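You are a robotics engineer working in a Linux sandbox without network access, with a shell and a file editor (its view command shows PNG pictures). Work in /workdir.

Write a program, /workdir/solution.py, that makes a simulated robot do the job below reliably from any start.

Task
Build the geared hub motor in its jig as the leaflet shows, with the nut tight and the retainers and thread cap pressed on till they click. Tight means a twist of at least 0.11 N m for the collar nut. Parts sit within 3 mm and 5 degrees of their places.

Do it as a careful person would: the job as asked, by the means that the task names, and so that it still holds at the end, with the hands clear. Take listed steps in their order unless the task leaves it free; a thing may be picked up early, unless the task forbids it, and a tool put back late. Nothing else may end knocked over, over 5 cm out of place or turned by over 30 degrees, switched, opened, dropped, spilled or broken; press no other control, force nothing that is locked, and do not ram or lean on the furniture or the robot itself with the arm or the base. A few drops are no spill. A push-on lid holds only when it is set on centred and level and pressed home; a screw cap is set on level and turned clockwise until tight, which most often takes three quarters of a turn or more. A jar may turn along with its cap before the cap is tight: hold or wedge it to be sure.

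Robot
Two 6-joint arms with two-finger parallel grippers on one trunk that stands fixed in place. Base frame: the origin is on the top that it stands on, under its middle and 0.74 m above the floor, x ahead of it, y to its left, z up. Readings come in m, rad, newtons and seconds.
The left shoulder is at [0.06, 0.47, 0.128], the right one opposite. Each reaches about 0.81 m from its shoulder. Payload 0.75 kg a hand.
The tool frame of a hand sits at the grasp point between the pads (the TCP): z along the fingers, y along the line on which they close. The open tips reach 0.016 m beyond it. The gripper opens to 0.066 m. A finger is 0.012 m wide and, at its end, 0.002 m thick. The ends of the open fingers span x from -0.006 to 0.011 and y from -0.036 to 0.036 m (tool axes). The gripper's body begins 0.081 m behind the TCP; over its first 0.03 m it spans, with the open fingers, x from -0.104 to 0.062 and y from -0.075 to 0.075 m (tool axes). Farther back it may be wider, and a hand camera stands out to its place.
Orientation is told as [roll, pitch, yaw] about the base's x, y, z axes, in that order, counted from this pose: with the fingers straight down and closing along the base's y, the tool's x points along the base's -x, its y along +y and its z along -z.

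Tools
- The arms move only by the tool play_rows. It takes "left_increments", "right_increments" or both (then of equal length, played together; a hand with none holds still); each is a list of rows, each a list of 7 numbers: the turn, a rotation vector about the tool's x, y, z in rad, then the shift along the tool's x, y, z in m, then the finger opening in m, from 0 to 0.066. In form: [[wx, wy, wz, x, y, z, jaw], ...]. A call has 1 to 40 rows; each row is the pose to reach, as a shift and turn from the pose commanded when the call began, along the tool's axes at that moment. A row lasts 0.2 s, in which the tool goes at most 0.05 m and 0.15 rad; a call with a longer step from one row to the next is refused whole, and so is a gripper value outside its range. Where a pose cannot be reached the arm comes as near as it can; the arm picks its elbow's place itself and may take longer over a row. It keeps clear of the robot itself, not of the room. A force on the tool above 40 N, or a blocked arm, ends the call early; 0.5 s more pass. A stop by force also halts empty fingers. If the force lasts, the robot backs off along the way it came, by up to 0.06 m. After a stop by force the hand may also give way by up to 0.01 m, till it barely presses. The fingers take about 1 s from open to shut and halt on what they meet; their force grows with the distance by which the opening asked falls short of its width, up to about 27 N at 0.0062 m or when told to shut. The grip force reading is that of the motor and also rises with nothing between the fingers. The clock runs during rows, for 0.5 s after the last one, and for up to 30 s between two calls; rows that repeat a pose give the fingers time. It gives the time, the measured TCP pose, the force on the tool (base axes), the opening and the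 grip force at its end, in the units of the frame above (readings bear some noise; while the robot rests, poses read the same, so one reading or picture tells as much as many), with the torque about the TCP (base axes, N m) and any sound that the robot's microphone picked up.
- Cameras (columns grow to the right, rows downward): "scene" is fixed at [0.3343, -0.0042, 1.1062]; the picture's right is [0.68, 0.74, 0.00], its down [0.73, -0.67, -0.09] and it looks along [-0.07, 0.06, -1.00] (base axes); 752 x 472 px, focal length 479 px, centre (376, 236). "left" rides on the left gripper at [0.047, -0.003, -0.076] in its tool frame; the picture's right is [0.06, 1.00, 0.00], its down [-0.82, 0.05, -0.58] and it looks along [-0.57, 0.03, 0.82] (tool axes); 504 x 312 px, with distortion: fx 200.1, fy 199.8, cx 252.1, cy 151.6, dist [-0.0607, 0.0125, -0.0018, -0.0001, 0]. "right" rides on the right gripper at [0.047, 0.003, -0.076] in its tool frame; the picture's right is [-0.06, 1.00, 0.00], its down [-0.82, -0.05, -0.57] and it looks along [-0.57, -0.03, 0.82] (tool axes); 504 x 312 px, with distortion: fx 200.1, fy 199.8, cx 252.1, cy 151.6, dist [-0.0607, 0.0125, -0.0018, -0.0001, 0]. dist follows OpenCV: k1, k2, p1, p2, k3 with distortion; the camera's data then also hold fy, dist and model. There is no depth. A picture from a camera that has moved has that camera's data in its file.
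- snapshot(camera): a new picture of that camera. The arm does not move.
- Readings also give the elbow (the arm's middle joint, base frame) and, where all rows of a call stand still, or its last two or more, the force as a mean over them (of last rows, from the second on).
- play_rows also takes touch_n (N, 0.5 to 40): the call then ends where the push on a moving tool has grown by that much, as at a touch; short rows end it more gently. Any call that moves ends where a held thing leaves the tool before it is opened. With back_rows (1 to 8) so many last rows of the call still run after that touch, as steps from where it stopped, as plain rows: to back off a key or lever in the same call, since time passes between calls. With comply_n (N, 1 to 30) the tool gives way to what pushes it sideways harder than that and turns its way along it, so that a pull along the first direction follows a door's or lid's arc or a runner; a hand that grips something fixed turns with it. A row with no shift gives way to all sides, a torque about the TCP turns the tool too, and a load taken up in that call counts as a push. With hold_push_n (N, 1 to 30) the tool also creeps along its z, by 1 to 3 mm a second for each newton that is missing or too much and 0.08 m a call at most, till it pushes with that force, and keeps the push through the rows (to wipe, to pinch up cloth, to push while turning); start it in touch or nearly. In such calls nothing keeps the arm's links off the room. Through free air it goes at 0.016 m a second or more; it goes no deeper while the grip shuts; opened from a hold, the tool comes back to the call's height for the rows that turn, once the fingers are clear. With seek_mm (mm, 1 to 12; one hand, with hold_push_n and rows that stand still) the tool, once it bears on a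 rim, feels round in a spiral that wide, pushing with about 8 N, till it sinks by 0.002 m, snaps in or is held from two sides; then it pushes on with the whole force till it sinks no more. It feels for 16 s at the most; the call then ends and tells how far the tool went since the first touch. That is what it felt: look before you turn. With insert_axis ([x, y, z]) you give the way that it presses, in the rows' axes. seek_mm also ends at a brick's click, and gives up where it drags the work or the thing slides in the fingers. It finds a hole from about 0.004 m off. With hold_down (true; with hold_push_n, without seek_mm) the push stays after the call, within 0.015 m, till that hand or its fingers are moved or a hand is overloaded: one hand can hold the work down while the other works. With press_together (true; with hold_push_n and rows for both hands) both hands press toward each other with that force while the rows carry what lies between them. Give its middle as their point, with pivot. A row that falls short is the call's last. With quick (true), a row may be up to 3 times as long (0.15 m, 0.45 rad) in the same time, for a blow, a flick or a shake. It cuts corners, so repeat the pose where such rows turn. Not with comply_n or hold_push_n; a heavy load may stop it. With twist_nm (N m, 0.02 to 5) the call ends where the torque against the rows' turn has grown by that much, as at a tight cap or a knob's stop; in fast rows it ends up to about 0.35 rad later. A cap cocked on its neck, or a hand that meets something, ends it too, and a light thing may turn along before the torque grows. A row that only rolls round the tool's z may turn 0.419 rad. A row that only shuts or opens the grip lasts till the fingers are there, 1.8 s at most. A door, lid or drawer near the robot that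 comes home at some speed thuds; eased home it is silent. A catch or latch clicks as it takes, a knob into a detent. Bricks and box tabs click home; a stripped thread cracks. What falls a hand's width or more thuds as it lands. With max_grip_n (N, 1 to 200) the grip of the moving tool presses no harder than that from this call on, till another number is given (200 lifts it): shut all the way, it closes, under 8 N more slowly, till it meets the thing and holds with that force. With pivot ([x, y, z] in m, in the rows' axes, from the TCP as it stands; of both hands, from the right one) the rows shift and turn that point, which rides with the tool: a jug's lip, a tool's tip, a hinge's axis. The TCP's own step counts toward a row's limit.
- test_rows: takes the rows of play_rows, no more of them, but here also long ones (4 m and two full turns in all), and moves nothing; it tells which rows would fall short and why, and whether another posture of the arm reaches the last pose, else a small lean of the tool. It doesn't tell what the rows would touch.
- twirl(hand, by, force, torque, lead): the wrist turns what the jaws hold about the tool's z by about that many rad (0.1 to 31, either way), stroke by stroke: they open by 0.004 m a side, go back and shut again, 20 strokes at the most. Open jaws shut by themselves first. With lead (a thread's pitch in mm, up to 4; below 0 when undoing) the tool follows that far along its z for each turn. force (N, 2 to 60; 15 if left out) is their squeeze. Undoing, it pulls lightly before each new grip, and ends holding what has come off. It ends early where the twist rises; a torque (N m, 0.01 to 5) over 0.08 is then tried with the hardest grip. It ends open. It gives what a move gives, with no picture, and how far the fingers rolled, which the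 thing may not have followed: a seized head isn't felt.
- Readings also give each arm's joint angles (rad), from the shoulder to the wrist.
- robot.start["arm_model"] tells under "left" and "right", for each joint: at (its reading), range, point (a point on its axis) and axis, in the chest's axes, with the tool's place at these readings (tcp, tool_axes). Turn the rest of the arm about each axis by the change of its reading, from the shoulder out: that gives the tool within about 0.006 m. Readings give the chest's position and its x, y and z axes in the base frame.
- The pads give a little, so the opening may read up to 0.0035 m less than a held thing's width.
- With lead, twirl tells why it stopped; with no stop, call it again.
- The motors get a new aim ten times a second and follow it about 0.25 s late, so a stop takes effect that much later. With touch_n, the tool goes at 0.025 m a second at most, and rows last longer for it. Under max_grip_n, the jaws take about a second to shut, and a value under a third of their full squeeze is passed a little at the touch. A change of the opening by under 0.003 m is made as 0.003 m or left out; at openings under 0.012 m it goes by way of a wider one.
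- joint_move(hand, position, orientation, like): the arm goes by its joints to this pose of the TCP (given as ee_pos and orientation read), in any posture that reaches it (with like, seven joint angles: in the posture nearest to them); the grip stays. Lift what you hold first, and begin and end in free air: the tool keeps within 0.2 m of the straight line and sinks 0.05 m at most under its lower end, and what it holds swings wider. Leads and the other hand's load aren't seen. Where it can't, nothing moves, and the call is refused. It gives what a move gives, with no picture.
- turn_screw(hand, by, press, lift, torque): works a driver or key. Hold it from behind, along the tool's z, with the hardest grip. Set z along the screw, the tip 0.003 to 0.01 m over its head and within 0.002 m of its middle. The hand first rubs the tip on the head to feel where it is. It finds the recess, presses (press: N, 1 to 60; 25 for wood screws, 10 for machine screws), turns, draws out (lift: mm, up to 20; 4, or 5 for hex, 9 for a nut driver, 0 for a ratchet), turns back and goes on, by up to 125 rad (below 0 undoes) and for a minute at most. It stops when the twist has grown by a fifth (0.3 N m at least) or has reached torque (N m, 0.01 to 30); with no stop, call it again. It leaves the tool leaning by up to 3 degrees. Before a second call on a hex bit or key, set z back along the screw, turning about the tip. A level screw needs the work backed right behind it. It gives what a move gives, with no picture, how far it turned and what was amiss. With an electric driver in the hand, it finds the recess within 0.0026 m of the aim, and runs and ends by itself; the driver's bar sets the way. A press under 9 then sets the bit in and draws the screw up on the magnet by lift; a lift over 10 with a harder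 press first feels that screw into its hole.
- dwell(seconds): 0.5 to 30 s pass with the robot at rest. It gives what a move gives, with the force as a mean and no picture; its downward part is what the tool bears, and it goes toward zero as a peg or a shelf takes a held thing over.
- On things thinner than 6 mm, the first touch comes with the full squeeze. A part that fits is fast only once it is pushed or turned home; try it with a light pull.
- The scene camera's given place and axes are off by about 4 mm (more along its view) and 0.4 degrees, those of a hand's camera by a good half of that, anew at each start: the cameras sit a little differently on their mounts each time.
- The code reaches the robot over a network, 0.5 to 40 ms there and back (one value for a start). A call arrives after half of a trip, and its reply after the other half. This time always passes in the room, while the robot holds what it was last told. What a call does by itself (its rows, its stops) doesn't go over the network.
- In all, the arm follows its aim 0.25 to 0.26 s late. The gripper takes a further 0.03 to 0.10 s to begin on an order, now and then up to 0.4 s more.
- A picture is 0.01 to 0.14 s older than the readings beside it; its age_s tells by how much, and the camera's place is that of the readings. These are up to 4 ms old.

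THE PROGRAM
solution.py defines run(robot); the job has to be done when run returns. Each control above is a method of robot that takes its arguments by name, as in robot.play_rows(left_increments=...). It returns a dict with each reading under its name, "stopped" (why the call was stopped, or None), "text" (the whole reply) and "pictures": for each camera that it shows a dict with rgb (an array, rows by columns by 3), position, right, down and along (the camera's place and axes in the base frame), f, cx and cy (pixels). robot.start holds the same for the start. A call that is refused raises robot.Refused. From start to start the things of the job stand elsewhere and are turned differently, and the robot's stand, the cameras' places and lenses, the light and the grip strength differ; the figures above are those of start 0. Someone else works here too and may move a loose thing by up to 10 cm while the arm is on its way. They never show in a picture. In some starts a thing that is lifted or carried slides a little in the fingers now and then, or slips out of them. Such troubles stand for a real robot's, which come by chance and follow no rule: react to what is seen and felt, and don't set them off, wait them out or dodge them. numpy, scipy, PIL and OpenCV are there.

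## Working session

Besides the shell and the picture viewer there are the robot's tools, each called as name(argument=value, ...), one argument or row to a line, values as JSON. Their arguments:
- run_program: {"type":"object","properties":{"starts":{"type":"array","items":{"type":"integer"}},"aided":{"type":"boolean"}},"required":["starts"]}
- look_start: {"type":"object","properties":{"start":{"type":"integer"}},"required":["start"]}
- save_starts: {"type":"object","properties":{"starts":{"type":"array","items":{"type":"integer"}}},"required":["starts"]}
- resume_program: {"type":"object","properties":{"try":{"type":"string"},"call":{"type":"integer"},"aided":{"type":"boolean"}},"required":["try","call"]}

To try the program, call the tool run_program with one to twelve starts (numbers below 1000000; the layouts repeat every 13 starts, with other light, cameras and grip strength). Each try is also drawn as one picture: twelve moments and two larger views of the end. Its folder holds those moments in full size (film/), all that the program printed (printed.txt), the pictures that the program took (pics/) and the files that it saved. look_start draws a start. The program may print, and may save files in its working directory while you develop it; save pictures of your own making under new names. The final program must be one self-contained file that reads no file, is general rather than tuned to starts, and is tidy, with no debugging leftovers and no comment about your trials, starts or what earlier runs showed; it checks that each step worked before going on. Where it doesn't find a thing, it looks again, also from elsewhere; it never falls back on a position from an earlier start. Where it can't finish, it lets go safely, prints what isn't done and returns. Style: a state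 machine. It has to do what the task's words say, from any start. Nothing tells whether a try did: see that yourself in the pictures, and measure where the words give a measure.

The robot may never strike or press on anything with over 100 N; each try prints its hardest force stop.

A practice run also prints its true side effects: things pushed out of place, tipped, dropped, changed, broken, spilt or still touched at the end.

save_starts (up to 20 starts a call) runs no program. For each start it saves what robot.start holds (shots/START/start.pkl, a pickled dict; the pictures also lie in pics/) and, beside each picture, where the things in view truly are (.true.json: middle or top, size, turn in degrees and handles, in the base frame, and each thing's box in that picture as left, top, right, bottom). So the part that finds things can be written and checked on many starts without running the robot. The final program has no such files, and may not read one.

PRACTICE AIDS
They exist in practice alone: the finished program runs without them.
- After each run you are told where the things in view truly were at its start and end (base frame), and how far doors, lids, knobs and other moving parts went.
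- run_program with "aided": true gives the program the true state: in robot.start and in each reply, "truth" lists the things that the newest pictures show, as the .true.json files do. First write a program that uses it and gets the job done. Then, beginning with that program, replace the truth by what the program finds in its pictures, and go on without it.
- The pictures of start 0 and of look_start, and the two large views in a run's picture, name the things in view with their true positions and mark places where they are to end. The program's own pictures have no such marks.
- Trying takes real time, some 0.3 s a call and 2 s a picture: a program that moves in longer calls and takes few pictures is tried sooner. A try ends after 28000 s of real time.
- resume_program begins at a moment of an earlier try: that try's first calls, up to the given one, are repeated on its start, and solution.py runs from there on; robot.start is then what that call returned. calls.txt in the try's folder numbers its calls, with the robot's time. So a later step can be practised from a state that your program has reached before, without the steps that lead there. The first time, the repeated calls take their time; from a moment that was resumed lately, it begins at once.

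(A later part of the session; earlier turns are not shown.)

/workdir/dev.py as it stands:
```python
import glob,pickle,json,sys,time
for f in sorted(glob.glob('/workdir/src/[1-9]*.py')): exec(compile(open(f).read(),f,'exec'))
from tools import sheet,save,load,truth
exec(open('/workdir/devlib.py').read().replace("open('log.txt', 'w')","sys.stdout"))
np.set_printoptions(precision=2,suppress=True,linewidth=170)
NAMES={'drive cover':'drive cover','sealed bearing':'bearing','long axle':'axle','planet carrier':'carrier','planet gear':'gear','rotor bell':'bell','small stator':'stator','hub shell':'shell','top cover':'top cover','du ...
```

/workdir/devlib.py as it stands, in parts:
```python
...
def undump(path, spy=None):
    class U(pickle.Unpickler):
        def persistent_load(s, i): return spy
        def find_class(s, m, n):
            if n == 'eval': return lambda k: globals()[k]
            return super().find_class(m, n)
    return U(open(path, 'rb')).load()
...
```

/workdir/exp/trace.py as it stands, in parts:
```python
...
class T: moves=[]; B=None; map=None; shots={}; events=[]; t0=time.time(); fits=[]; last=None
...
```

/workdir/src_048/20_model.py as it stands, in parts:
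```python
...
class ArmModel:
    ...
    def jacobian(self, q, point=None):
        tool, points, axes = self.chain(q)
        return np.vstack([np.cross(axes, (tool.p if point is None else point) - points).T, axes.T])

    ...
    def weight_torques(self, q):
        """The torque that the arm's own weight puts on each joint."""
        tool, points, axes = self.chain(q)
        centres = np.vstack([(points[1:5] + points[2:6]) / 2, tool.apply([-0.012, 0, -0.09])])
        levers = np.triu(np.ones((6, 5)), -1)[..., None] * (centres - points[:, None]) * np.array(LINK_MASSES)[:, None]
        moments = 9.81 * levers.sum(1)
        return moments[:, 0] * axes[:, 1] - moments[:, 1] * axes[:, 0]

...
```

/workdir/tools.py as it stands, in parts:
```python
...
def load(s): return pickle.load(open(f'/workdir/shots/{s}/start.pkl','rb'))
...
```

```bash
cd /workdir && cat t47.py; echo -----; cat devlib.py; echo ----; ls exp; cat build.py; nproc; free -g
```

```text
import pickle,numpy as np,sys
from scipy.optimize import minimize
np.set_printoptions(linewidth=200,suppress=True,precision=2)
D=pickle.load(open('v/slack.pkl','rb'))
def skew(p): return np.array([[0,-p[2],p[1]],[p[2],0,-p[0]],[-p[1],p[0],0]])
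for _,_,S in D:
    for a,b in zip(S,S[1:]+[dict(reset=False)]):
        if b['reset'] or np.abs(a['y']).max()>.12 or (a['step']>=18 and a['state']=='GRASP'): a['side']=a['side']*0
    for m in S:
        m['Ji']=np.linalg.inv(m['J']); m['G']=m['Ji']@np.block([[np.eye(3),-skew(m['p']-[.3,0,.2])],[np.zeros((3,3)),np.eye(3)]]); m['k']=np.flatnonzero(m['side'])
# batch fit with global coefficients: lag6, band6, sag(own)6, sag(load)6, band*torque 6, band*load 6 ; per sequence: xi(6) per segment, lag(6), band(6)
def design(m):
    s=m['side']; return np.hstack([np.eye(6),np.diag(s),np.diag(m['tw']*[0,1,1,1,1,0]),np.diag(m['tl']),np.diag(s*np.abs(m['tw'])*[0,1,1,0,0,0]),np.diag(s*(np.abs(m['tw']+m['tl'])-np.abs(m['tw']))*[0,1,1,0,0,0])])
def run(h,g=None,report=False):
    cn,rn,jn,xs,xr,lag0,band0,walk,walk2=h[0],h[1],h[2:8],h[8],h[9],h[10:16],h[16],h[17:23],h[23]
    N=np.zeros((36,36)); b=np.zeros(36); ll=0; yy=0; out=[]; Rc=np.diag([cn]*3+[rn]*3)**2
    for r,hand,S in D:
        X=np.zeros((18,37)); P=np.diag(np.r_[[xs]*3,[xr]*3,lag0,band0*np.array([2.3,10.8,7.4,2.5,3.8,2.2])])**2
        for m in S:
            if m['reset']: X[:6]=0; P[:6]=0; P[:,:6]=0; P[:6,:6]=np.eye(6)*.1
            P[range(6,12),range(6,12)]+=(walk*m['travel'])**2+walk2**2
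            k=m['k']
            if not len(k): continue
            H=np.hstack([m['G'],np.eye(6),np.diag(m['side']*np.r_[1,abs(m['tw'][1])/5,1,1,1,1])])[k]; Y=np.c_[m['y']*1e3,design(m)][k]
            Sg=H@P@H.T+(m['Ji']@Rc@m['Ji'].T+np.diag(jn**2))[np.ix_(k,k)]; Si=np.linalg.inv(Sg); V=Y-H@X; K=P@H.T@Si; X+=K@V; P-=K@H@P
            W=V.T@Si@V; N+=W[1:,1:]; b+=W[1:,0]; yy+=W[0,0]; ll+=np.linalg.slogdet(Sg)[1]
            if report: out.append((m,V))
    g=np.linalg.solve(N+1e-2*np.eye(36),b); ll+=yy-g@b
    if report:
        print('lag',g[:6],'band',g[6:12],'\nsag',g[12:18],'load',g[18:24],'\nband*tw',g[24:30],'band*load',g[30:])
        for by in ('travel','line','settle'):
            E=np.array([m['J'][:3,m['k']]@(V[:,0]-V[:,1:]@g) for m,V in out if m['by']==by]); print(by,len(E),'rms',E.std(0),'p95 lateral',np.percentile(np.hypot(*E[:,:2].T),95))
    return ll
if __name__=='__main__':
    h0=np.array([.5,2,.6,1.5,1.5,.6,.8,.6,2,4,1,3,3,1,2,1,.15,.5,2,2,.5,1,.5,.2])
    import time; t=time.time(); print(run(h0,report=True),time.time()-t)
    h=h0.copy(); best=run(h)
    for it in range(3):
        for i in range(len(h)):
            for f in (1.5,1/1.5):
                better=False
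                while True:
                    h2=h.copy(); h2[i]*=f; v=run(h2)
                    if v<best-1: h,best,better=h2,v,True
                    else: break
                if better: break
    print(h,best); run(h,report=True); pickle.dump(h,open('v/h.pkl','wb'))
-----


# ---- development only
import pickle, time, sys, os
np.set_printoptions(precision=2, suppress=True, linewidth=200)
_LOG = open('log.txt', 'w')
def log(*a): print(*a, file=_LOG, flush=True)
class Spy:
    def __init__(s, robot): s.r = robot; s.start = robot.start; s.n = 0; s.Refused = robot.Refused; s.rec = []
    def __getattr__(s, name):
        def f(**k):
            o = getattr(s.r, name)(**k); s.n += 1
            s.rec.append((name, k, {a: b for a, b in o.items() if a != 'pictures'}))
            return o
        return f
class _P(pickle.Pickler):
    def persistent_id(s, o): return 'robot' if isinstance(o, Spy) else None
    def reducer_override(s, o):
        if isinstance(o, View): o.blurred = None
        if isinstance(o, type) and globals().get(o.__name__) is o and o.__module__ == Pose.__module__: return (eval, (o.__name__,))
        return NotImplemented
def dump(path, obj):
    with open(path, 'wb') as f: _P(f).dump(obj)
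def undump(path, spy=None):
    class U(pickle.Unpickler):
        def persistent_load(s, i): return spy
        def find_class(s, m, n):
            if n == 'eval': return lambda k: globals()[k]
            return super().find_class(m, n)
    return U(open(path, 'rb')).load()
def overlay(v, shape, pose, size=330, pad=1.2, extra=(), centre=None, r=None):
    c = pose.apply([0, 0, shape.height / 2]) if centre is None else centre; u = v.pixels(c)
    r = (r or np.hypot(shape.radius, shape.height / 2)) * 200 / v.pose.local(c)[2] * pad
    g = np.stack(np.meshgrid(np.linspace(r, -r, size), np.linspace(r, -r, size)), -1) + u
    im = sample(v.rgb, g, cv2.INTER_CUBIC)[..., ::-1].copy()
    for (sh, P), col in zip([(shape, pose)] + list(extra), [(255, 0, 255), (255, 255, 0), (0, 128, 255)]):
        o = sh.outline(v, P)
        if len(o.points):
            for p in v.pixels(P.apply(o.points)): cv2.circle(im, tuple(np.int32(np.clip((r - (p - u)) / 2 / r * (size - 1), -999, 999) * 16)), 16, col, -1, cv2.LINE_AA, 4)
    return im
----
common.py
e1.py
e10.py
e11.py
e12.py
e13.py
e14.py
e15.py
e16.py
e17.py
e18.py
e19.py
e2.py
e20.py
e21.py
e22.py
e23.py
e24.py
e25.py
e26.py
e27.py
e28.py
e3.py
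e4.py
e45.py
e5.py
e6.py
e7.py
e8.py
e9.py
hand.py
trace.py
import sys,glob
src=''.join(open(p).read() for p in sorted(glob.glob('/workdir/src/[1-9]*.py')))
if len(sys.argv)>1: src+=open('/workdir/devlib.py').read()+open('/workdir/exp/trace.py').read()+'\n'+'\n'.join(open(a).read() if a.endswith('.py') else a for a in sys.argv[2:])+'\n'
compile(src,'solution.py','exec'); open('/workdir/solution.py','w').write(src); print(len(src.splitlines()),'lines')
2
               total        used        free      shared  buff/cache   available
Mem:               3           0           3           0           0           3
Swap:              0           0           0
```

```bash
cd /workdir && cat > t54.py <<'E'
# what does the commanded pose look like at the start, in terms of the new slack model?
import sys; sys.argv=['x','']
from dev import *
import pickle
D=pickle.load(open('v/slack.pkl','rb'))
B0=np.array([2.43,3.36,7.3,2.35,3.3,2.95])*1e-3; SO=np.array([0,2.53,2.4,6.85,4.7,0])*1e-3; SL=np.array([0,3.71,3.41,17.5,6.04,0])*1e-3
for r,hand,S in D:
    run='runs/048_start'+r; M=[m for m in undump(run+'/moves.pkl') if m['hand']==hand]; mod=undump(run+'/ck00.pkl')[0].cell.arms[hand].model
    X=np.zeros(12); P=np.diag(np.r_[[5e-3]*3,[8e-3]*3,[1.5e-3]*6]**2)
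    G=lambda q:np.linalg.inv(mod.jacobian(q,np.array([.3,0,.2])))
    for m in S[:40]:
        if m['reset']: break
        k=np.flatnonzero(m['side']); q=m['q']
        if not len(k): continue
        H=np.c_[G(q),np.eye(6)][k]; band=B0+np.r_[0,1.63e-3*abs(m['tw'][1]+.7*m['tl'][1]),0,0,0,0]
        V=(m['y']+SO*m['tw']+SL*m['tl']-m['side']*band)[k]-H@X; Ji=np.linalg.inv(m['J']); R=(Ji@np.diag([.5e-3]*3+[3e-3]*3)**2@Ji.T+np.eye(6)*.6e-3**2)[np.ix_(k,k)]
        K=P@H.T@np.linalg.inv(H@P@H.T+R); X+=K@V; P-=K@H@P
    q0,a0=M[0]['q0'],M[0]['a0']; tw=mod.weight_torques(q0); band=B0+np.r_[0,1.63e-3*abs(tw[1]),0,0,0,0]
    print(r,hand[0],'xi',X[:6]*1e3,'start side',(a0-q0-G(q0)@X[:6]-X[6:]+SO*tw)/band,'tw',tw[1:5])
E
python t54.py
```

```text
23 l xi [ 0.48 -0.51  4.25  0.12  0.23 -0.19] start side [ 0.1   0.42  0.05 -0.09  0.07 -0.16] tw [4.91 3.22 0.05 0.03]
23 r xi [ 0.21  0.94  3.02 -0.92  2.34  1.04] start side [ 0.22  0.22  0.54 -0.19 -0.68  0.11] tw [5.59 3.2  0.05 0.02]
24 l xi [ 0.07 -0.38  2.52  0.23  1.41  0.59] start side [ 0.    0.37 -0.03 -0.12  0.35 -0.36] tw [5.73 3.29 0.05 0.03]
24 r xi [0.08 0.19 4.15 1.13 1.51 1.38] start side [ 0.59  0.26  0.21 -0.62  0.08  0.63] tw [4.95 3.28 0.05 0.03]
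25 l xi [-0.27  0.16  4.88 -1.43  0.3  -0.58] start side [ 0.33  0.3   0.16 -0.6  -0.14  0.26] tw [4.62 3.31 0.04 0.04]
25 r xi [ 0.46  0.92  0.88 -2.25  3.67 -0.46] start side [ 0.21  0.24  0.43 -0.45 -0.33 -0.15] tw [7.22 3.11 0.05 0.03]
26 l xi [-0.26  0.22  3.97  0.75  0.95 -1.08] start side [ 0.09  0.19  0.39 -0.16 -0.42  0.25] tw [4.89 3.3  0.04 0.04]
26 r xi [-0.51  1.08  2.27 -0.96  1.85  1.03] start side [-0.57  0.31  0.04  0.19  0.35 -0.19] tw [6.18 3.19 0.06 0.02]
27 l xi [-0.08 -0.34  4.21 -1.11  2.04  0.  ] start side [ 0.04  0.19  0.17 -0.63 -0.31  0.09] tw [4.96 3.32 0.02 0.05]
27 r xi [ 0.6   0.87  1.53 -2.25  2.71  0.73] start side [ 0.17  0.07  1.11 -0.06 -1.13  0.14] tw [6.92 3.19 0.05 0.03]
28 l xi [ 10.59  -6.37 -20.35  50.16  76.95  10.23] start side [10.92 -3.77  7.67 -9.99 -9.52 22.33] tw [5.   3.24 0.05 0.03]
28 r xi [-0.38  0.42  2.07 -2.15  3.04 -0.46] start side [-0.31  0.26  0.2  -0.01 -0.26 -0.46] tw [6.06 3.27 0.05 0.03]
29 l xi [ 0.29 -0.91  5.16 -2.62  0.45 -0.79] start side [ 0.33  0.36  0.05 -0.35  0.29  0.48] tw [5.04 3.19 0.05 0.03]
29 r xi [ 0.49  1.07  2.87 -0.42  1.61 -0.82] start side [ 0.16  0.37  0.08  0.01  0.22 -0.49] tw [5.86 3.17 0.05 0.02]
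30 l xi [ 0.15 -0.66  3.76 -1.74  0.88  0.27] start side [ 0.16  0.55 -0.48 -0.34  1.23 -0.36] tw [5.39 3.21 0.05 0.03]
30 r xi [ 0.13  0.77  3.12 -0.22  1.27  0.1 ] start side [-0.16  0.24  0.1   0.24  0.23  0.03] tw [5.31 3.25 0.05 0.03]
31 l xi [-0.29  0.11  3.62 -0.58  1.37  0.12] start side [ 0.24  0.37 -0.   -0.17  0.13  0.36] tw [4.92 3.32 0.03 0.05]
31 r xi [ 0.47  0.51  1.02 -4.63  3.76  0.07] start side [ 0.16  0.05  1.07 -0.59 -1.09  0.07] tw [7.   3.17 0.05 0.03]
32 l xi [  9.74  -6.09 -22.75  49.83  78.82  10.44] start side [ 15.93  -4.16  12.41 -18.   -14.27  23.22] tw [6.04 3.13 0.05 0.02]
32 r xi [-0.06  0.65  2.64 -1.89  1.65  1.78] start side [-0.28  0.16  0.34  0.    0.05  0.19] tw [5.31 3.26 0.05 0.03]
```

```bash
cd /workdir && grep -n "SETBACK" runs/048_start*/log.txt | cut -c1-220; sed -n 1,12p runs/048_start28/log.txt | cut -c1-200; python - <<'E'
import sys; sys.argv=['x','']
from dev import *
M=undump('runs/048_start28/moves.pkl')
for m in M:
    if m['hand']=='left' and m['n']<700: print(m['n'],m['by'],m['state'],m['step'],(m['aims'][-1]-m['q'])*1e3)
E
```

```text
runs/048_start23/log.txt:232:  SETBACK no free way for the right arm
runs/048_start23/log.txt:591:  SETBACK the right arm was stopped: stopped in row 4 (right hand): the held thing left the tool; the commanded pose is now the measured one
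runs/048_start23/log.txt:605:  SETBACK the right arm was stopped: stopped in row 4 (right hand): the held thing left the tool; the commanded pose is now the measured one
runs/048_start23/log.txt:619:  SETBACK the right arm was stopped: stopped in row 4 (right hand): the held thing left the tool; the commanded pose is now the measured one
runs/048_start23/log.txt:1223:  SETBACK the fingers did not get the seal
runs/048_start23/log.txt:1924:  SETBACK no arm can take the washer to its seat
runs/048_start23/log.txt:1927:  SETBACK no arm can take the washer to its seat
runs/048_start23/log.txt:1930:  SETBACK no arm can take the washer to its seat
runs/048_start23/log.txt:1933:  SETBACK no arm can take the washer to its seat
runs/048_start23/log.txt:1936:  SETBACK no arm can take the washer to its seat
runs/048_start23/log.txt:1939:  SETBACK no arm can take the washer to its seat
runs/048_start23/log.txt:1942:  SETBACK no arm can take the washer to its seat
runs/048_start23/log.txt:1945:  SETBACK no arm can take the washer to its seat
runs/048_start24/log.txt:534:  SETBACK the left arm was stopped: stopped in row 4 (left hand): the held thing left the tool; the commanded pose is now the measured one
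runs/048_start24/log.txt:548:  SETBACK the left arm was stopped: stopped in row 4 (left hand): the held thing left the tool; the commanded pose is now the measured one
runs/048_start24/log.txt:635:  SETBACK the right arm was stopped: stopped in row 4 (right hand): the held thing left the tool; the commanded pose is now the measured one
runs/048_start25/log.txt:950:  SETBACK the left arm was stopped: stopped in row 3 (left hand): the force on the tool passed its limit at 40 N (the readings are from after the stop); the commanded pose is now the measured
runs/048_start27/log.txt:103:  SETBACK the fingers did not get the bearing
runs/048_start27/log.txt:116:  SETBACK the fingers did not get the bearing
runs/048_start27/log.txt:129:  SETBACK the fingers did not get the bearing
runs/048_start27/log.txt:143:  SETBACK the fingers did not get the bearing
runs/048_start27/log.txt:156:  SETBACK the fingers did not get the bearing
runs/048_start27/log.txt:169:  SETBACK the fingers did not get the bearing
runs/048_start27/log.txt:182:  SETBACK the fingers did not get the bearing
runs/048_start27/log.txt:197:  SETBACK the fingers did not get the bearing
runs/048_start27/log.txt:211:  SETBACK the fingers did not get the bearing
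runs/048_start27/log.txt:224:  SETBACK the fingers did not get the bearing
runs/048_start27/log.txt:237:  SETBACK the fingers did not get the bearing
runs/048_start27/log.txt:250:  SETBACK the fingers did not get the bearing
runs/048_start27/log.txt:263:  SETBACK the fingers did not get the bearing
runs/048_start28/log.txt:423:  SETBACK the left arm was stopped: stopped in row 4 (left hand): the held thing left the tool; the commanded pose is now the measured one
runs/048_start28/log.txt:437:  SETBACK the left arm was stopped: stopped in row 4 (left hand): the held thing left the tool; the commanded pose is now the measured one
runs/048_start28/log.txt:514:  SETBACK the left arm was stopped: stopped in row 2 (left hand): the held thing left the tool; the commanded pose is now the measured one
runs/048_start28/log.txt:1452:  SETBACK the left arm fell short
runs/048_start28/log.txt:1462:  SETBACK the left arm fell short
runs/048_start29/log.txt:455:  SETBACK the left arm was stopped: stopped in row 4 (left hand): the held thing left the tool; the commanded pose is now the measured one
runs/048_start29/log.txt:469:  SETBACK the left arm was stopped: stopped in row 4 (left hand): the held thing left the tool; the commanded pose is now the measured one
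runs/048_start29/log.txt:483:  SETBACK the left arm was stopped: stopped in row 4 (left hand): the held thing left the tool; the commanded pose is now the measured one
runs/048_start29/log.txt:497:  SETBACK the left arm was stopped: stopped in row 3 (left hand): the held thing left the tool; the commanded pose is now the measured one
runs/048_start29/log.txt:575:  SETBACK the right arm was stopped: stopped in row 4 (right hand): the held thing left the tool; the commanded pose is now the measured one
runs/048_start29/log.txt:589:  SETBACK the right arm was stopped: stopped in row 4 (right hand): the held thing left the tool; the commanded pose is now the measured one
runs/048_start29/log.txt:603:  SETBACK the right arm was stopped: stopped in row 4 (right hand): the held thing left the tool; the commanded pose is now the measured one
runs/048_start29/log.txt:617:  SETBACK the right arm was stopped: stopped in row 3 (right hand): the held thing left the tool; the commanded pose is now the measured one
runs/048_start29/log.txt:899:  SETBACK the right arm was stopped: stopped in row 6 (right hand): the held thing left the tool; the commanded pose is now the measured one
runs/048_start29/log.txt:1211:  SETBACK the left arm was stopped: stopped in row 14 (left hand): the held thing left the tool; the commanded pose is now the measured one
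runs/048_start30/log.txt:731:  SETBACK the left arm was stopped: stopped in row 6 (left hand): the held thing left the tool; the commanded pose is now the measured one
runs/048_start30/log.txt:803:  SETBACK the bearing has left the fingers
runs/048_start31/log.txt:1052:  SETBACK the left arm fell short
runs/048_start31/log.txt:1067:  SETBACK the left arm fell short
runs/048_start31/log.txt:1077:  SETBACK the left arm fell short
runs/048_start31/log.txt:1087:  SETBACK the left arm fell short
runs/048_start31/log.txt:1097:  SETBACK the left arm fell short
runs/048_start31/log.txt:1107:  SETBACK the left arm fell short
runs/048_start31/log.txt:1117:  SETBACK the left arm fell short
runs/048_start31/log.txt:1127:  SETBACK the left arm fell short
runs/048_start31/log.txt:1137:  SETBACK the left arm fell short
runs/048_start31/log.txt:1147:  SETBACK the left arm fell short
runs/048_start31/log.txt:1167:  SETBACK the left arm fell short
runs/048_start32/log.txt:398:  SETBACK the left arm was stopped: stopped in row 4 (left hand): the held thing left the tool; the commanded pose is now the measured one
SURVEY 0 drive cover call 0  real 0
    look left #33 n112 jump [ 0.05 -0.02  0.02] left [ 0.  0. -0.]
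    look left #35 n95 jump [-0.   -0.16 -0.01] left [-0.01 -0.03  0.  ]
    look left #37 n164 jump [-0.15 -0.22  0.04] left [-0.02 -0.04  0.  ]
    look left #39 n134 jump [ 0.2  -0.4  -0.02] left [ 0.02 -0.01 -0.01]
    look left #41 n136 jump [-0.07  0.11 -0.1 ] left [ 0.02  0.06 -0.05]
    look left #43 n101 jump [-0.19 -0.22 -0.09] left [-0.04 -0.03  0.  ]
    look left #46 n12 jump [ 0.1  -0.03  0.  ] left [ 0.02 -0.01  0.  ]
    look left #48 n118 jump [ 0.17  0.07 -0.13] left [ 0.02 -0.04 -0.02]
    look right #51 n121 jump [-0.53  0.19 -0.36] left [-0.   -0.01 -0.03]
    look right #53 n100 jump [ 0.07 -0.17  0.35] left [ 0.03 -0.01  0.07]
    look right #55 n126 jump [-0.11  0.04  0.33] left [ 0.   -0.02  0.06]
2 follow/travel SURVEY 0 [ -0.91 -15.07 -12.22  -0.31   3.61  -3.39]
4 follow/travel SURVEY 0 [  1.42  -0.33 -30.09   5.1   17.14   0.64]
6 follow/travel SURVEY 0 [  2.15   1.31 -33.95   3.89  18.66  -2.78]
8 follow/travel SURVEY 0 [  3.75 -25.7  -19.87   2.84  21.4    8.3 ]
10 follow/travel SURVEY 0 [ -3.07 -15.08 -10.64   4.54  13.64   2.43]
12 follow/travel SURVEY 0 [ -1.37  -7.47 -16.49   0.22   9.52  -3.37]
14 follow/travel SURVEY 0 [ -2.77   5.54 -31.43   2.6   17.94  -1.2 ]
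16 follow/travel SURVEY 0 [ -2.09   1.55 -31.9   -2.28  17.98   7.63]
32 follow/travel SURVEY 0 [  0.67   1.03 -33.69   0.23  16.54  -8.29]
34 follow/travel SURVEY 0 [ -1.7   -9.05 -21.83   1.06  11.77   7.02]
36 follow/travel SURVEY 0 [ -4.79 -27.35 -22.51   6.16  24.72   8.02]
38 follow/travel SURVEY 0 [ -0.58 -18.9   -7.58  -5.36   9.48  -2.03]
40 follow/travel SURVEY 0 [ -2.61  -4.89 -24.28   1.13   6.9   -8.59]
42 follow/travel SURVEY 0 [  7.12 -15.04  -9.85  -0.76  18.31   7.97]
45 follow/travel SURVEY 0 [  3.44  -5.7  -12.05   1.4    9.93   3.31]
47 follow/travel SURVEY 0 [  0.92 -22.57  -8.84  -0.23  16.85  -0.84]
49 follow/travel SURVEY 0 [  4.72 -13.99 -21.56  -3.45   7.49   3.4 ]
332 follow/travel REACH 7 [  0.21  -8.82 -22.76   3.05   2.94  -4.78]
335 follow/line GRASP 7 [ -3.57  -6.76 -27.21   1.7   11.    -0.71]
336 follow/line GRASP 7 [ -3.21 -10.09  -7.9    3.7   10.39  -6.38]
337 follow/settle GRASP 7 [ -0.13 -39.18  -1.85   8.82   3.06  -7.17]
338 grip/grasp GRASP 7 [  0.6  -38.48 -10.51   2.02  12.91  -5.62]
340 follow/line GRASP 7 [ -2.31 -43.21 -17.02   3.82   4.9   -4.19]
342 follow/travel CARRY 7 [  1.23  -2.61 -36.56   4.93  23.     3.86]
343 follow/line CARRY 7 [  3.25 -34.92  -9.97   0.92   7.01   1.11]
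345 follow/line ALIGN 7 [ -1.69  -4.34 -13.15   6.41   8.42  -2.53]
346 follow/settle ALIGN 7 [ -2.96 -12.23 -18.11   3.99  11.66   3.07]
347 follow/settle ALIGN 7 [ -3.41 -11.3  -19.59   3.29  21.42   3.67]
348 follow/settle ALIGN 7 [ -6.14 -11.25 -17.41   7.93   9.39   2.45]
349 bear/feed INSERT 7 [  0.63  -5.47 -14.18  -1.32   7.72   3.78]
350 bear/feed INSERT 7 [ 0.98 -4.79 -8.01 -0.81  4.22 -1.05]
351 bear/feed INSERT 7 [ 1.07 -4.99 -8.97 -2.08  7.48  6.38]
352 bear/feed INSERT 7 [  0.7   -3.17 -13.44  -2.81  11.43   9.26]
353 bear/feed INSERT 7 [  0.95  -4.05 -13.46  -3.11   9.87   9.45]
354 bear/ease RELEASE 7 [ -1.32  -4.85 -13.83   3.41  11.06   2.77]
355 unload/release RELEASE 7 [ -1.3   -5.34 -13.02   3.47  10.03   4.52]
356 follow/line RELEASE 7 [  2.68 -36.95 -20.84  -0.04   9.26   3.97]
357 follow/travel CHECK 7 [  0.57 -32.14 -18.85   1.37  13.45  -0.99]
359 follow/travel CHECK 7 [ -0.32  -5.17 -26.69   2.05  12.99  -4.29]
361 grip/press PRESS 7 [ -1.05  -5.66 -25.93   1.61  13.11  -5.75]
362 follow/travel PRESS 7 [ -345.08   281.49  -361.7    550.55   311.19 -2660.3 ]
363 follow/line RECOVER 7 [ -2.6  -17.39 -10.12   2.81   2.71  -3.56]
364 follow/travel CHECK 7 [ -2.95  10.29 -12.51  -2.54  -0.14   0.75]
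366 follow/travel CHECK 7 [-1.89  6.29 -3.96  0.11 -6.17  1.64]
368 grip/press PRESS 7 [-1.99  6.79 -4.72  0.02 -3.07  1.6 ]
369 follow/travel PRESS 7 [-117.22 -121.07  306.41  268.64 -355.56 -135.85]
370 follow/line RECOVER 7 [ -0.63 -14.46 -10.88  -3.56   2.07   2.46]
371 follow/travel CHECK 7 [  3.58   8.99 -10.91   1.23   0.17  -0.47]
373 follow/travel CHECK 7 [ 1.17  4.66 -5.68  4.96  4.1  -4.36]
375 follow/travel PRESS 7 [  9.75  -2.    -9.56 -19.48   4.9   10.64]
393 follow/travel REACH 8 [ 2.21  6.04 -1.45 -0.28 -7.18 -6.12]
396 follow/line GRASP 8 [ -3.24  11.15 -11.43   4.76  -0.68  -4.14]
397 follow/settle GRASP 8 [-2.33 -2.61  1.77  1.81 -0.78 -1.63]
398 follow/settle GRASP 8 [-2.96  0.85 -1.9   4.68 -1.95 -6.96]
399 follow/line GRASP 8 [ -1.35   2.83  16.93   1.01 -15.63  -6.69]
400 follow/settle GRASP 8 [ -2.34 -29.13  16.61  -3.73 -11.97  -2.46]
401 grip/grasp GRASP 8 [ -1.36 -28.35  16.93  -4.62 -12.99   0.03]
403 follow/line GRASP 8 [ -0.03 -33.82   8.6    6.54 -11.23  -9.4 ]
405 follow/travel CARRY 8 [-0.43  7.23  7.74  8.48 -2.95 -4.64]
406 follow/line CARRY 8 [-5.05  4.17 12.51 12.34 -5.3  -8.81]
408 follow/line ALIGN 8 [-4.71  4.35 13.27  9.19 -7.44 -6.65]
409 bear/feed INSERT 8 [-2.37  6.35 10.64  3.25 -4.07 -7.23]
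410 bear/feed INSERT 8 [-3.35  7.14 11.46  5.98 -5.97 -7.89]
411 bear/feed INSERT 8 [-4.75  8.15 14.04  7.25 -8.81 -9.16]
412 bear/feed INSERT 8 [-6.94  8.13 11.37  7.42 -3.11 -9.62]
413 bear/feed INSERT 8 [ -8.67   9.29   7.63   9.77  -0.   -10.32]
414 bear/feed INSERT 8 [-8.76  9.42  7.75 10.31  0.53 -9.37]
415 bear/ease RELEASE 8 [ -2.82   4.01  12.62   9.83  -4.19 -12.02]
416 unload/release RELEASE 8 [-2.3   3.76 12.01  7.82 -4.66 -8.5 ]
417 follow/line RELEASE 8 [ -6.01 -18.02  -7.25   8.76   3.62  -7.36]
418 follow/travel CHECK 8 [-4.41  5.71 -4.76  5.14  0.43  2.12]
420 follow/travel CHECK 8 [-4.37  4.11 -1.25  8.04 -2.53 -6.1 ]
422 grip/press PRESS 8 [-0.52  4.12 -2.45  5.49  0.56 -4.19]
423 follow/line RECOVER 8 [ -1.31 -19.27  -9.67  -1.99   1.86   6.87]
424 follow/travel CHECK 8 [ 0.95  8.76  4.35 -0.24 -4.12 -0.91]
426 follow/travel CHECK 8 [  0.23  11.69 -13.6    0.18   6.6    0.5 ]
428 grip/press PRESS 8 [-2.57  8.3  -8.48 -0.17 -0.58 -1.71]
429 follow/travel PRESS 8 [-2.6   8.82  7.14 -0.1  -3.99  1.34]
431 follow/line PRESS 8 [ 2.7   9.41  6.55 -4.21 -1.59  0.66]
432 bear/feed PRESS 8 [-1.35 10.92  5.53  1.68  4.11 -8.74]
433 bear/feed PRESS 8 [-0.84 16.26  8.44 -0.82 -1.17  1.55]
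434 bear/feed PRESS 8 [-1.25 14.25  4.69 -2.91  5.98  6.88]
435 bear/feed PRESS 8 [-3.87 21.24 10.45  5.54 10.89 -8.66]
436 bear/feed PRESS 8 [-1.68 29.4  15.14 -4.1  12.51 -3.17]
437 bear/feed PRESS 8 [-2.28 37.02 21.52 -2.83 13.48 -3.19]
438 bear/feed PRESS 8 [-1.39 42.74 27.18 -9.3  14.42  1.71]
439 bear/ease PRESS 8 [-0.28  8.9   6.24 -4.33  0.84  2.43]
440 follow/line PRESS 8 [ -3.   -13.83 -11.86  -2.56   4.89   4.4 ]
441 follow/travel CHECK 8 [  3.28  12.05 -15.15  -4.42   8.21  -0.72]
443 follow/travel CHECK 8 [ 2.11  9.72 -9.87  0.02  3.1   2.28]
445 follow/travel REACH 9 [ 11.18 -11.34  -2.36 -13.29   5.64  10.55]
538 follow/travel REACH 11 [  2.87   7.74   6.22 -14.02  -7.26   8.42]
541 follow/line GRASP 11 [  1.15  11.42 -12.59 -18.4    0.54  14.72]
542 follow/line GRASP 11 [ -0.77   9.19   5.91 -18.19  -4.36  13.82]
543 follow/settle GRASP 11 [ -1.99   2.67   1.09 -14.03  -2.46  10.93]
544 grip/grasp GRASP 11 [ -0.71   2.14   1.75 -16.3    2.51   9.25]
546 follow/line GRASP 11 [  2.62 -27.   -17.57 -12.09  -0.99  10.89]
548 follow/travel CARRY 11 [  3.69   4.84 -23.5   -0.8    4.8    0.65]
549 follow/line CARRY 11 [ -0.83 -35.86   5.3    5.45 -13.35  -5.67]
551 follow/line ALIGN 11 [ -4.93 -30.66  -2.96   4.6   -3.08  -6.29]
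552 follow/settle ALIGN 11 [ -5.62 -23.35  -5.86   6.32   1.01  -6.94]
553 bear/feed INSERT 11 [ -4.45 -27.53  -1.66   6.4   -2.38  -8.15]
554 bear/feed INSERT 11 [ -4.84 -26.37  -3.18   7.2   -1.18  -9.03]
555 bear/feed INSERT 11 [ -3.36 -18.73  -4.02   0.95  -2.36  -6.29]
556 bear/feed INSERT 11 [ -1.25 -19.09   1.27   0.06 -10.48  -4.18]
557 bear/feed INSERT 11 [ -0.19 -18.69   3.36  -0.99 -12.9   -3.03]
558 bear/feed INSERT 11 [  0.67 -20.15  -0.45  -1.75  -8.18  -2.19]
559 bear/feed INSERT 11 [  1.25 -20.73   6.51  -2.21 -11.95  -1.57]
560 bear/feed INSERT 11 [  1.65 -20.93   6.25  -2.55 -10.56  -1.19]
561 bear/feed INSERT 11 [  0.69 -14.28  -3.09  -0.84   1.55  -0.81]
562 bear/feed INSERT 11 [ -0.44 -33.3   -0.06  -2.28  -4.11  -1.98]
563 bear/feed INSERT 11 [ 0.83  0.39 -0.68 -2.23  1.72 -0.85]
564 bear/feed INSERT 11 [-0.26 -3.43  4.74  1.33 -6.16 -1.64]
565 bear/feed INSERT 11 [-1.08 -3.42  4.91  2.94 -8.31 -2.8 ]
566 bear/feed INSERT 11 [ -1.61  -0.77   9.01   3.5  -12.4   -4.45]
567 bear/feed INSERT 11 [ -1.14  -2.21   7.08   3.14 -10.3   -2.53]
568 bear/feed INSERT 11 [-1.33 -0.63  2.91  3.49 -5.96 -2.74]
569 bear/feed INSERT 11 [-0.87 -0.34  2.51  2.46 -5.15 -1.89]
570 bear/feed INSERT 11 [-1.02  1.37  4.45  3.16 -6.31 -4.45]
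571 bear/feed INSERT 11 [-1.14  2.65  1.62  3.59 -2.59 -5.88]
572 bear/feed INSERT 11 [-2.33  4.03  2.84  4.44 -1.98 -8.28]
573 bear/ease RELEASE 11 [-2.22  2.88 -1.06  2.31 -1.19 -3.63]
574 unload/release RELEASE 11 [-1.69  9.91  2.48  2.11  0.89 -2.98]
575 follow/line RELEASE 11 [-2.37  7.1  -7.22  3.46  0.27 -7.55]
576 follow/travel CHECK 11 [ 0.31  7.37 -3.62 -1.45 -3.9   4.55]
578 follow/travel CHECK 11 [ -1.63  10.61 -11.73   0.49   5.76  -1.01]
580 follow/travel REACH 11 [  4.41 -12.92   5.93  -4.4   -2.22  10.49]
583 follow/line GRASP 11 [-0.13 11.17  6.01  2.42 -1.64  0.66]
584 follow/settle GRASP 11 [  3.61 -18.12  -2.2    0.27   2.54  -2.31]
585 follow/settle GRASP 11 [ -1.64 -11.16   1.63  -0.89  -1.74  -2.05]
586 follow/line GRASP 11 [-0.91 12.07  4.93 -0.48  3.09  1.11]
587 grip/grasp GRASP 11 [ 0.85 12.51  3.25  2.03  4.26 -0.54]
589 follow/line GRASP 11 [ -1.44  -0.77 -15.03   2.77  -5.76  -2.86]
591 follow/travel CARRY 11 [  0.46  -0.53  -0.43 -17.81  -6.63  10.46]
592 follow/line CARRY 11 [  1.59   4.73   1.02 -13.21 -10.25   5.82]
594 follow/line ALIGN 11 [ -2.32   4.83  -2.74 -10.11  -1.54   5.57]
595 follow/settle ALIGN 11 [ -0.24  -3.26  -4.53 -15.62  -5.4   14.81]
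596 bear/feed INSERT 11 [  3.7    4.31  -4.23 -18.16   1.41  11.84]
597 bear/ease RELEASE 11 [  0.87   2.56  -0.37 -12.28  -1.83   8.42]
598 unload/release RELEASE 11 [  0.43   8.     3.59 -10.01   2.38   3.34]
599 follow/line RELEASE 11 [  5.29 -16.98 -10.02 -16.29   5.06   9.99]
600 follow/travel REACH 11 [  5.44 -11.06   2.1  -13.2    0.54  11.61]
603 follow/line GRASP 11 [ -1.67   9.44  -5.31 -11.58  -8.31   6.09]
604 follow/settle GRASP 11 [ -1.94   1.3   -5.03 -18.31   2.03  13.75]
605 follow/settle GRASP 11 [ -1.96   4.2   -4.44 -18.93  -0.62   9.82]
606 follow/line GRASP 11 [ -0.24   9.22   8.81 -17.62 -10.48   8.27]
607 grip/grasp GRASP 11 [ -1.97   8.63   8.26 -11.93  -7.78  -1.95]
609 follow/line GRASP 11 [  1.67 -24.67 -20.01 -13.98   0.08   5.14]
611 follow/travel CARRY 11 [  3.83   1.38 -15.63  -0.55  -2.28   0.86]
612 follow/line CARRY 11 [  2.62 -36.01   7.04   5.95 -11.91  -1.97]
614 follow/line ALIGN 11 [ -1.42 -31.98  -0.83  -0.31  -4.88  -2.53]
615 follow/settle ALIGN 11 [  3.15 -24.67  -4.21  -3.47   0.28   2.84]
616 bear/feed INSERT 11 [ -0.37 -31.59   6.39   1.17  -7.66  -2.62]
617 bear/feed INSERT 11 [ -0.77 -31.35   6.35   2.05  -7.67  -5.58]
618 bear/feed INSERT 11 [ -0.07 -21.74   2.16   0.55  -1.92   2.29]
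619 bear/feed INSERT 11 [ -0.37 -22.87   2.68   0.05  -7.79   4.33]
620 bear/feed INSERT 11 [ -0.99 -25.53   4.86   1.64 -14.61  -3.7 ]
621 bear/feed INSERT 11 [  0.33 -32.45   0.73  -0.29  -5.66   2.82]
622 bear/feed INSERT 11 [ 0.37  1.44 -1.5  -0.33 -3.85  4.41]
623 bear/feed INSERT 11 [ 0.16  1.45 -1.34  0.39 -4.84  3.02]
624 bear/feed INSERT 11 [-0.13  1.54  2.48  0.88 -6.7   2.34]
625 bear/feed INSERT 11 [ 0.17  2.3  -2.41  0.07 -1.67  2.51]
626 bear/feed INSERT 11 [ 0.02  5.67 -1.66  1.15 -3.19  1.57]
627 bear/feed INSERT 11 [ 0.2   4.16 -2.32  0.78 -1.73  3.34]
628 bear/feed INSERT 11 [ 0.31  3.63 -2.25  0.92  0.86  3.67]
629 bear/feed INSERT 11 [ 0.09  6.39 -1.92  1.16 -1.33  3.48]
630 bear/feed INSERT 11 [ 1.06  6.31 -3.41 -1.22  1.99  5.46]
631 bear/feed INSERT 11 [ 0.49  2.   -0.87  0.31 -2.38  4.03]
632 bear/feed INSERT 11 [ 0.6   1.89  2.3   0.74 -5.58  3.71]
633 bear/feed INSERT 11 [ 0.68  3.27  2.81  0.01 -6.11  3.91]
634 bear/feed INSERT 11 [ 0.72  3.34  2.65 -0.17 -5.75  3.88]
635 bear/feed INSERT 11 [ 0.69  3.07  2.99 -0.28 -5.64  3.8 ]
636 bear/feed INSERT 11 [0.85 9.46 8.13 0.03 1.63 3.81]
637 bear/ease RELEASE 11 [ 0.58 -1.16  1.49 -0.95 -2.76  2.03]
638 unload/release RELEASE 11 [ 0.56  8.3   2.27 -0.72  3.6   1.88]
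639 follow/line RELEASE 11 [ -2.09  12.42 -11.3    1.06   4.97   2.01]
640 follow/travel CHECK 11 [ 0.9   7.86 -4.19 -1.69  1.67  5.32]
642 follow/travel CHECK 11 [-2.17  9.21 -9.39  0.71  2.02  1.02]
644 follow/travel REACH 12 [-4.8  -1.89  6.84  6.56 -5.07  4.31]
647 follow/line GRASP 12 [ 0.21 16.46  3.09  3.85 -2.73  0.76]
648 follow/line GRASP 12 [ 2.25 17.49  3.35  0.48 -1.1  -5.74]
649 grip/grasp GRASP 12 [ 3.37 12.22  2.75 -2.86 -2.58  7.95]
651 follow/line GRASP 12 [ -4.05 -13.36 -17.97   3.44   6.54   7.99]
653 follow/travel CARRY 12 [  1.22   1.69 -19.22   7.45   0.54   3.49]
655 follow/line ALIGN 12 [  6.15 -31.58   2.01   4.91  -6.76  -5.44]
656 follow/settle ALIGN 12 [  7.66 -23.33  -4.59   1.6    2.58   4.62]
657 follow/settle ALIGN 12 [  4.63 -23.28  -3.29   5.42  -1.9    3.43]
658 follow/settle ALIGN 12 [ -1.39 -22.79  -4.78  10.21  -8.88  -2.35]
659 bear/feed INSERT 12 [  0.82 -32.58   2.51   8.53 -10.7   -2.64]
660 bear/feed INSERT 12 [  2.53 -33.43   4.97   5.8  -14.33   1.34]
661 bear/feed INSERT 12 [  3.51 -29.81   1.01   5.33  -8.68  -0.31]
662 bear/feed INSERT 12 [  4.58 -28.92   0.29   4.86  -8.6   -2.56]
663 bear/feed INSERT 12 [  5.16 -26.55  -4.41   4.4   -5.81  -2.57]
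664 bear/feed INSERT 12 [  3.49 -28.52  -1.92   4.81  -4.09  -5.53]
665 bear/feed INSERT 12 [  2.84 -30.31   6.89   7.71 -11.77  -4.7 ]
666 bear/feed INSERT 12 [  3.08 -32.01   4.83   8.59 -10.85  -2.7 ]
667 bear/feed INSERT 12 [  3.49 -33.01   4.92  10.26  -9.23  -4.17]
668 bear/feed INSERT 12 [  3.3  -29.54  -1.1   11.17  -6.62  -4.44]
669 bear/feed INSERT 12 [ 3.19  1.05 -0.16  7.92 -5.94  2.34]
670 bear/feed INSERT 12 [ 3.41  1.11 -0.53  6.91 -8.41  4.76]
671 bear/feed INSERT 12 [ 2.96  2.6   0.74  7.06 -8.57  2.5 ]
672 bear/feed INSERT 12 [ 3.7   1.67 -0.59  5.43 -6.08  5.26]
673 bear/feed INSERT 12 [ 4.    3.68 -3.06  4.85 -5.16  6.  ]
674 bear/feed INSERT 12 [ 3.84  1.36  2.39  5.72 -8.58  6.18]
675 bear/feed INSERT 12 [ 4.05 -2.46  1.14  5.73 -7.48 -1.36]
676 bear/feed INSERT 12 [ 2.52 -0.7   1.69 12.04 -6.41  0.26]
677 bear/feed INSERT 12 [ 2.11  3.08  1.55  9.64 -8.51  2.01]
678 bear/feed INSERT 12 [ 1.7  -1.51  5.15 10.38 -9.46  0.77]
679 bear/feed INSERT 12 [ 1.3   0.41  3.   11.26 -8.19 -0.56]
680 bear/feed INSERT 12 [ 2.24  2.89  2.93  8.94 -9.91  3.22]
681 bear/ease RELEASE 12 [ 2.87  1.59 -1.52  3.57 -0.73 -2.44]
682 unload/release RELEASE 12 [ 3.29 10.37  0.74  1.67  0.98  0.54]
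683 follow/line RELEASE 12 [  2.45  11.5  -14.64  -3.16   8.34   3.96]
684 follow/travel CHECK 12 [ 2.28  9.53  8.72 -6.9  -1.26  6.12]
686 follow/travel CHECK 12 [ -1.06  11.34 -11.56  -1.38   3.52   0.4 ]
688 follow/travel REACH 13 [ -0.65  -6.54   4.95 -20.15  -3.92  12.37]
691 follow/line GRASP 13 [  5.32   2.53  11.44 -24.94  -6.22  16.91]
692 follow/line GRASP 13 [  3.34   5.28  11.72 -23.72  -7.44  19.21]
693 grip/grasp GRASP 13 [  1.76   4.5    6.79 -23.67   0.31  15.72]
695 follow/line GRASP 13 [  2.61 -13.17 -10.37 -21.71   3.08  17.86]
697 follow/travel CARRY 13 [ 1.68  5.01 -3.63  1.55 -3.36 -0.08]
699 follow/line ALIGN 13 [ -4.63 -24.36   8.44   8.12  -7.1   -5.5 ]
```

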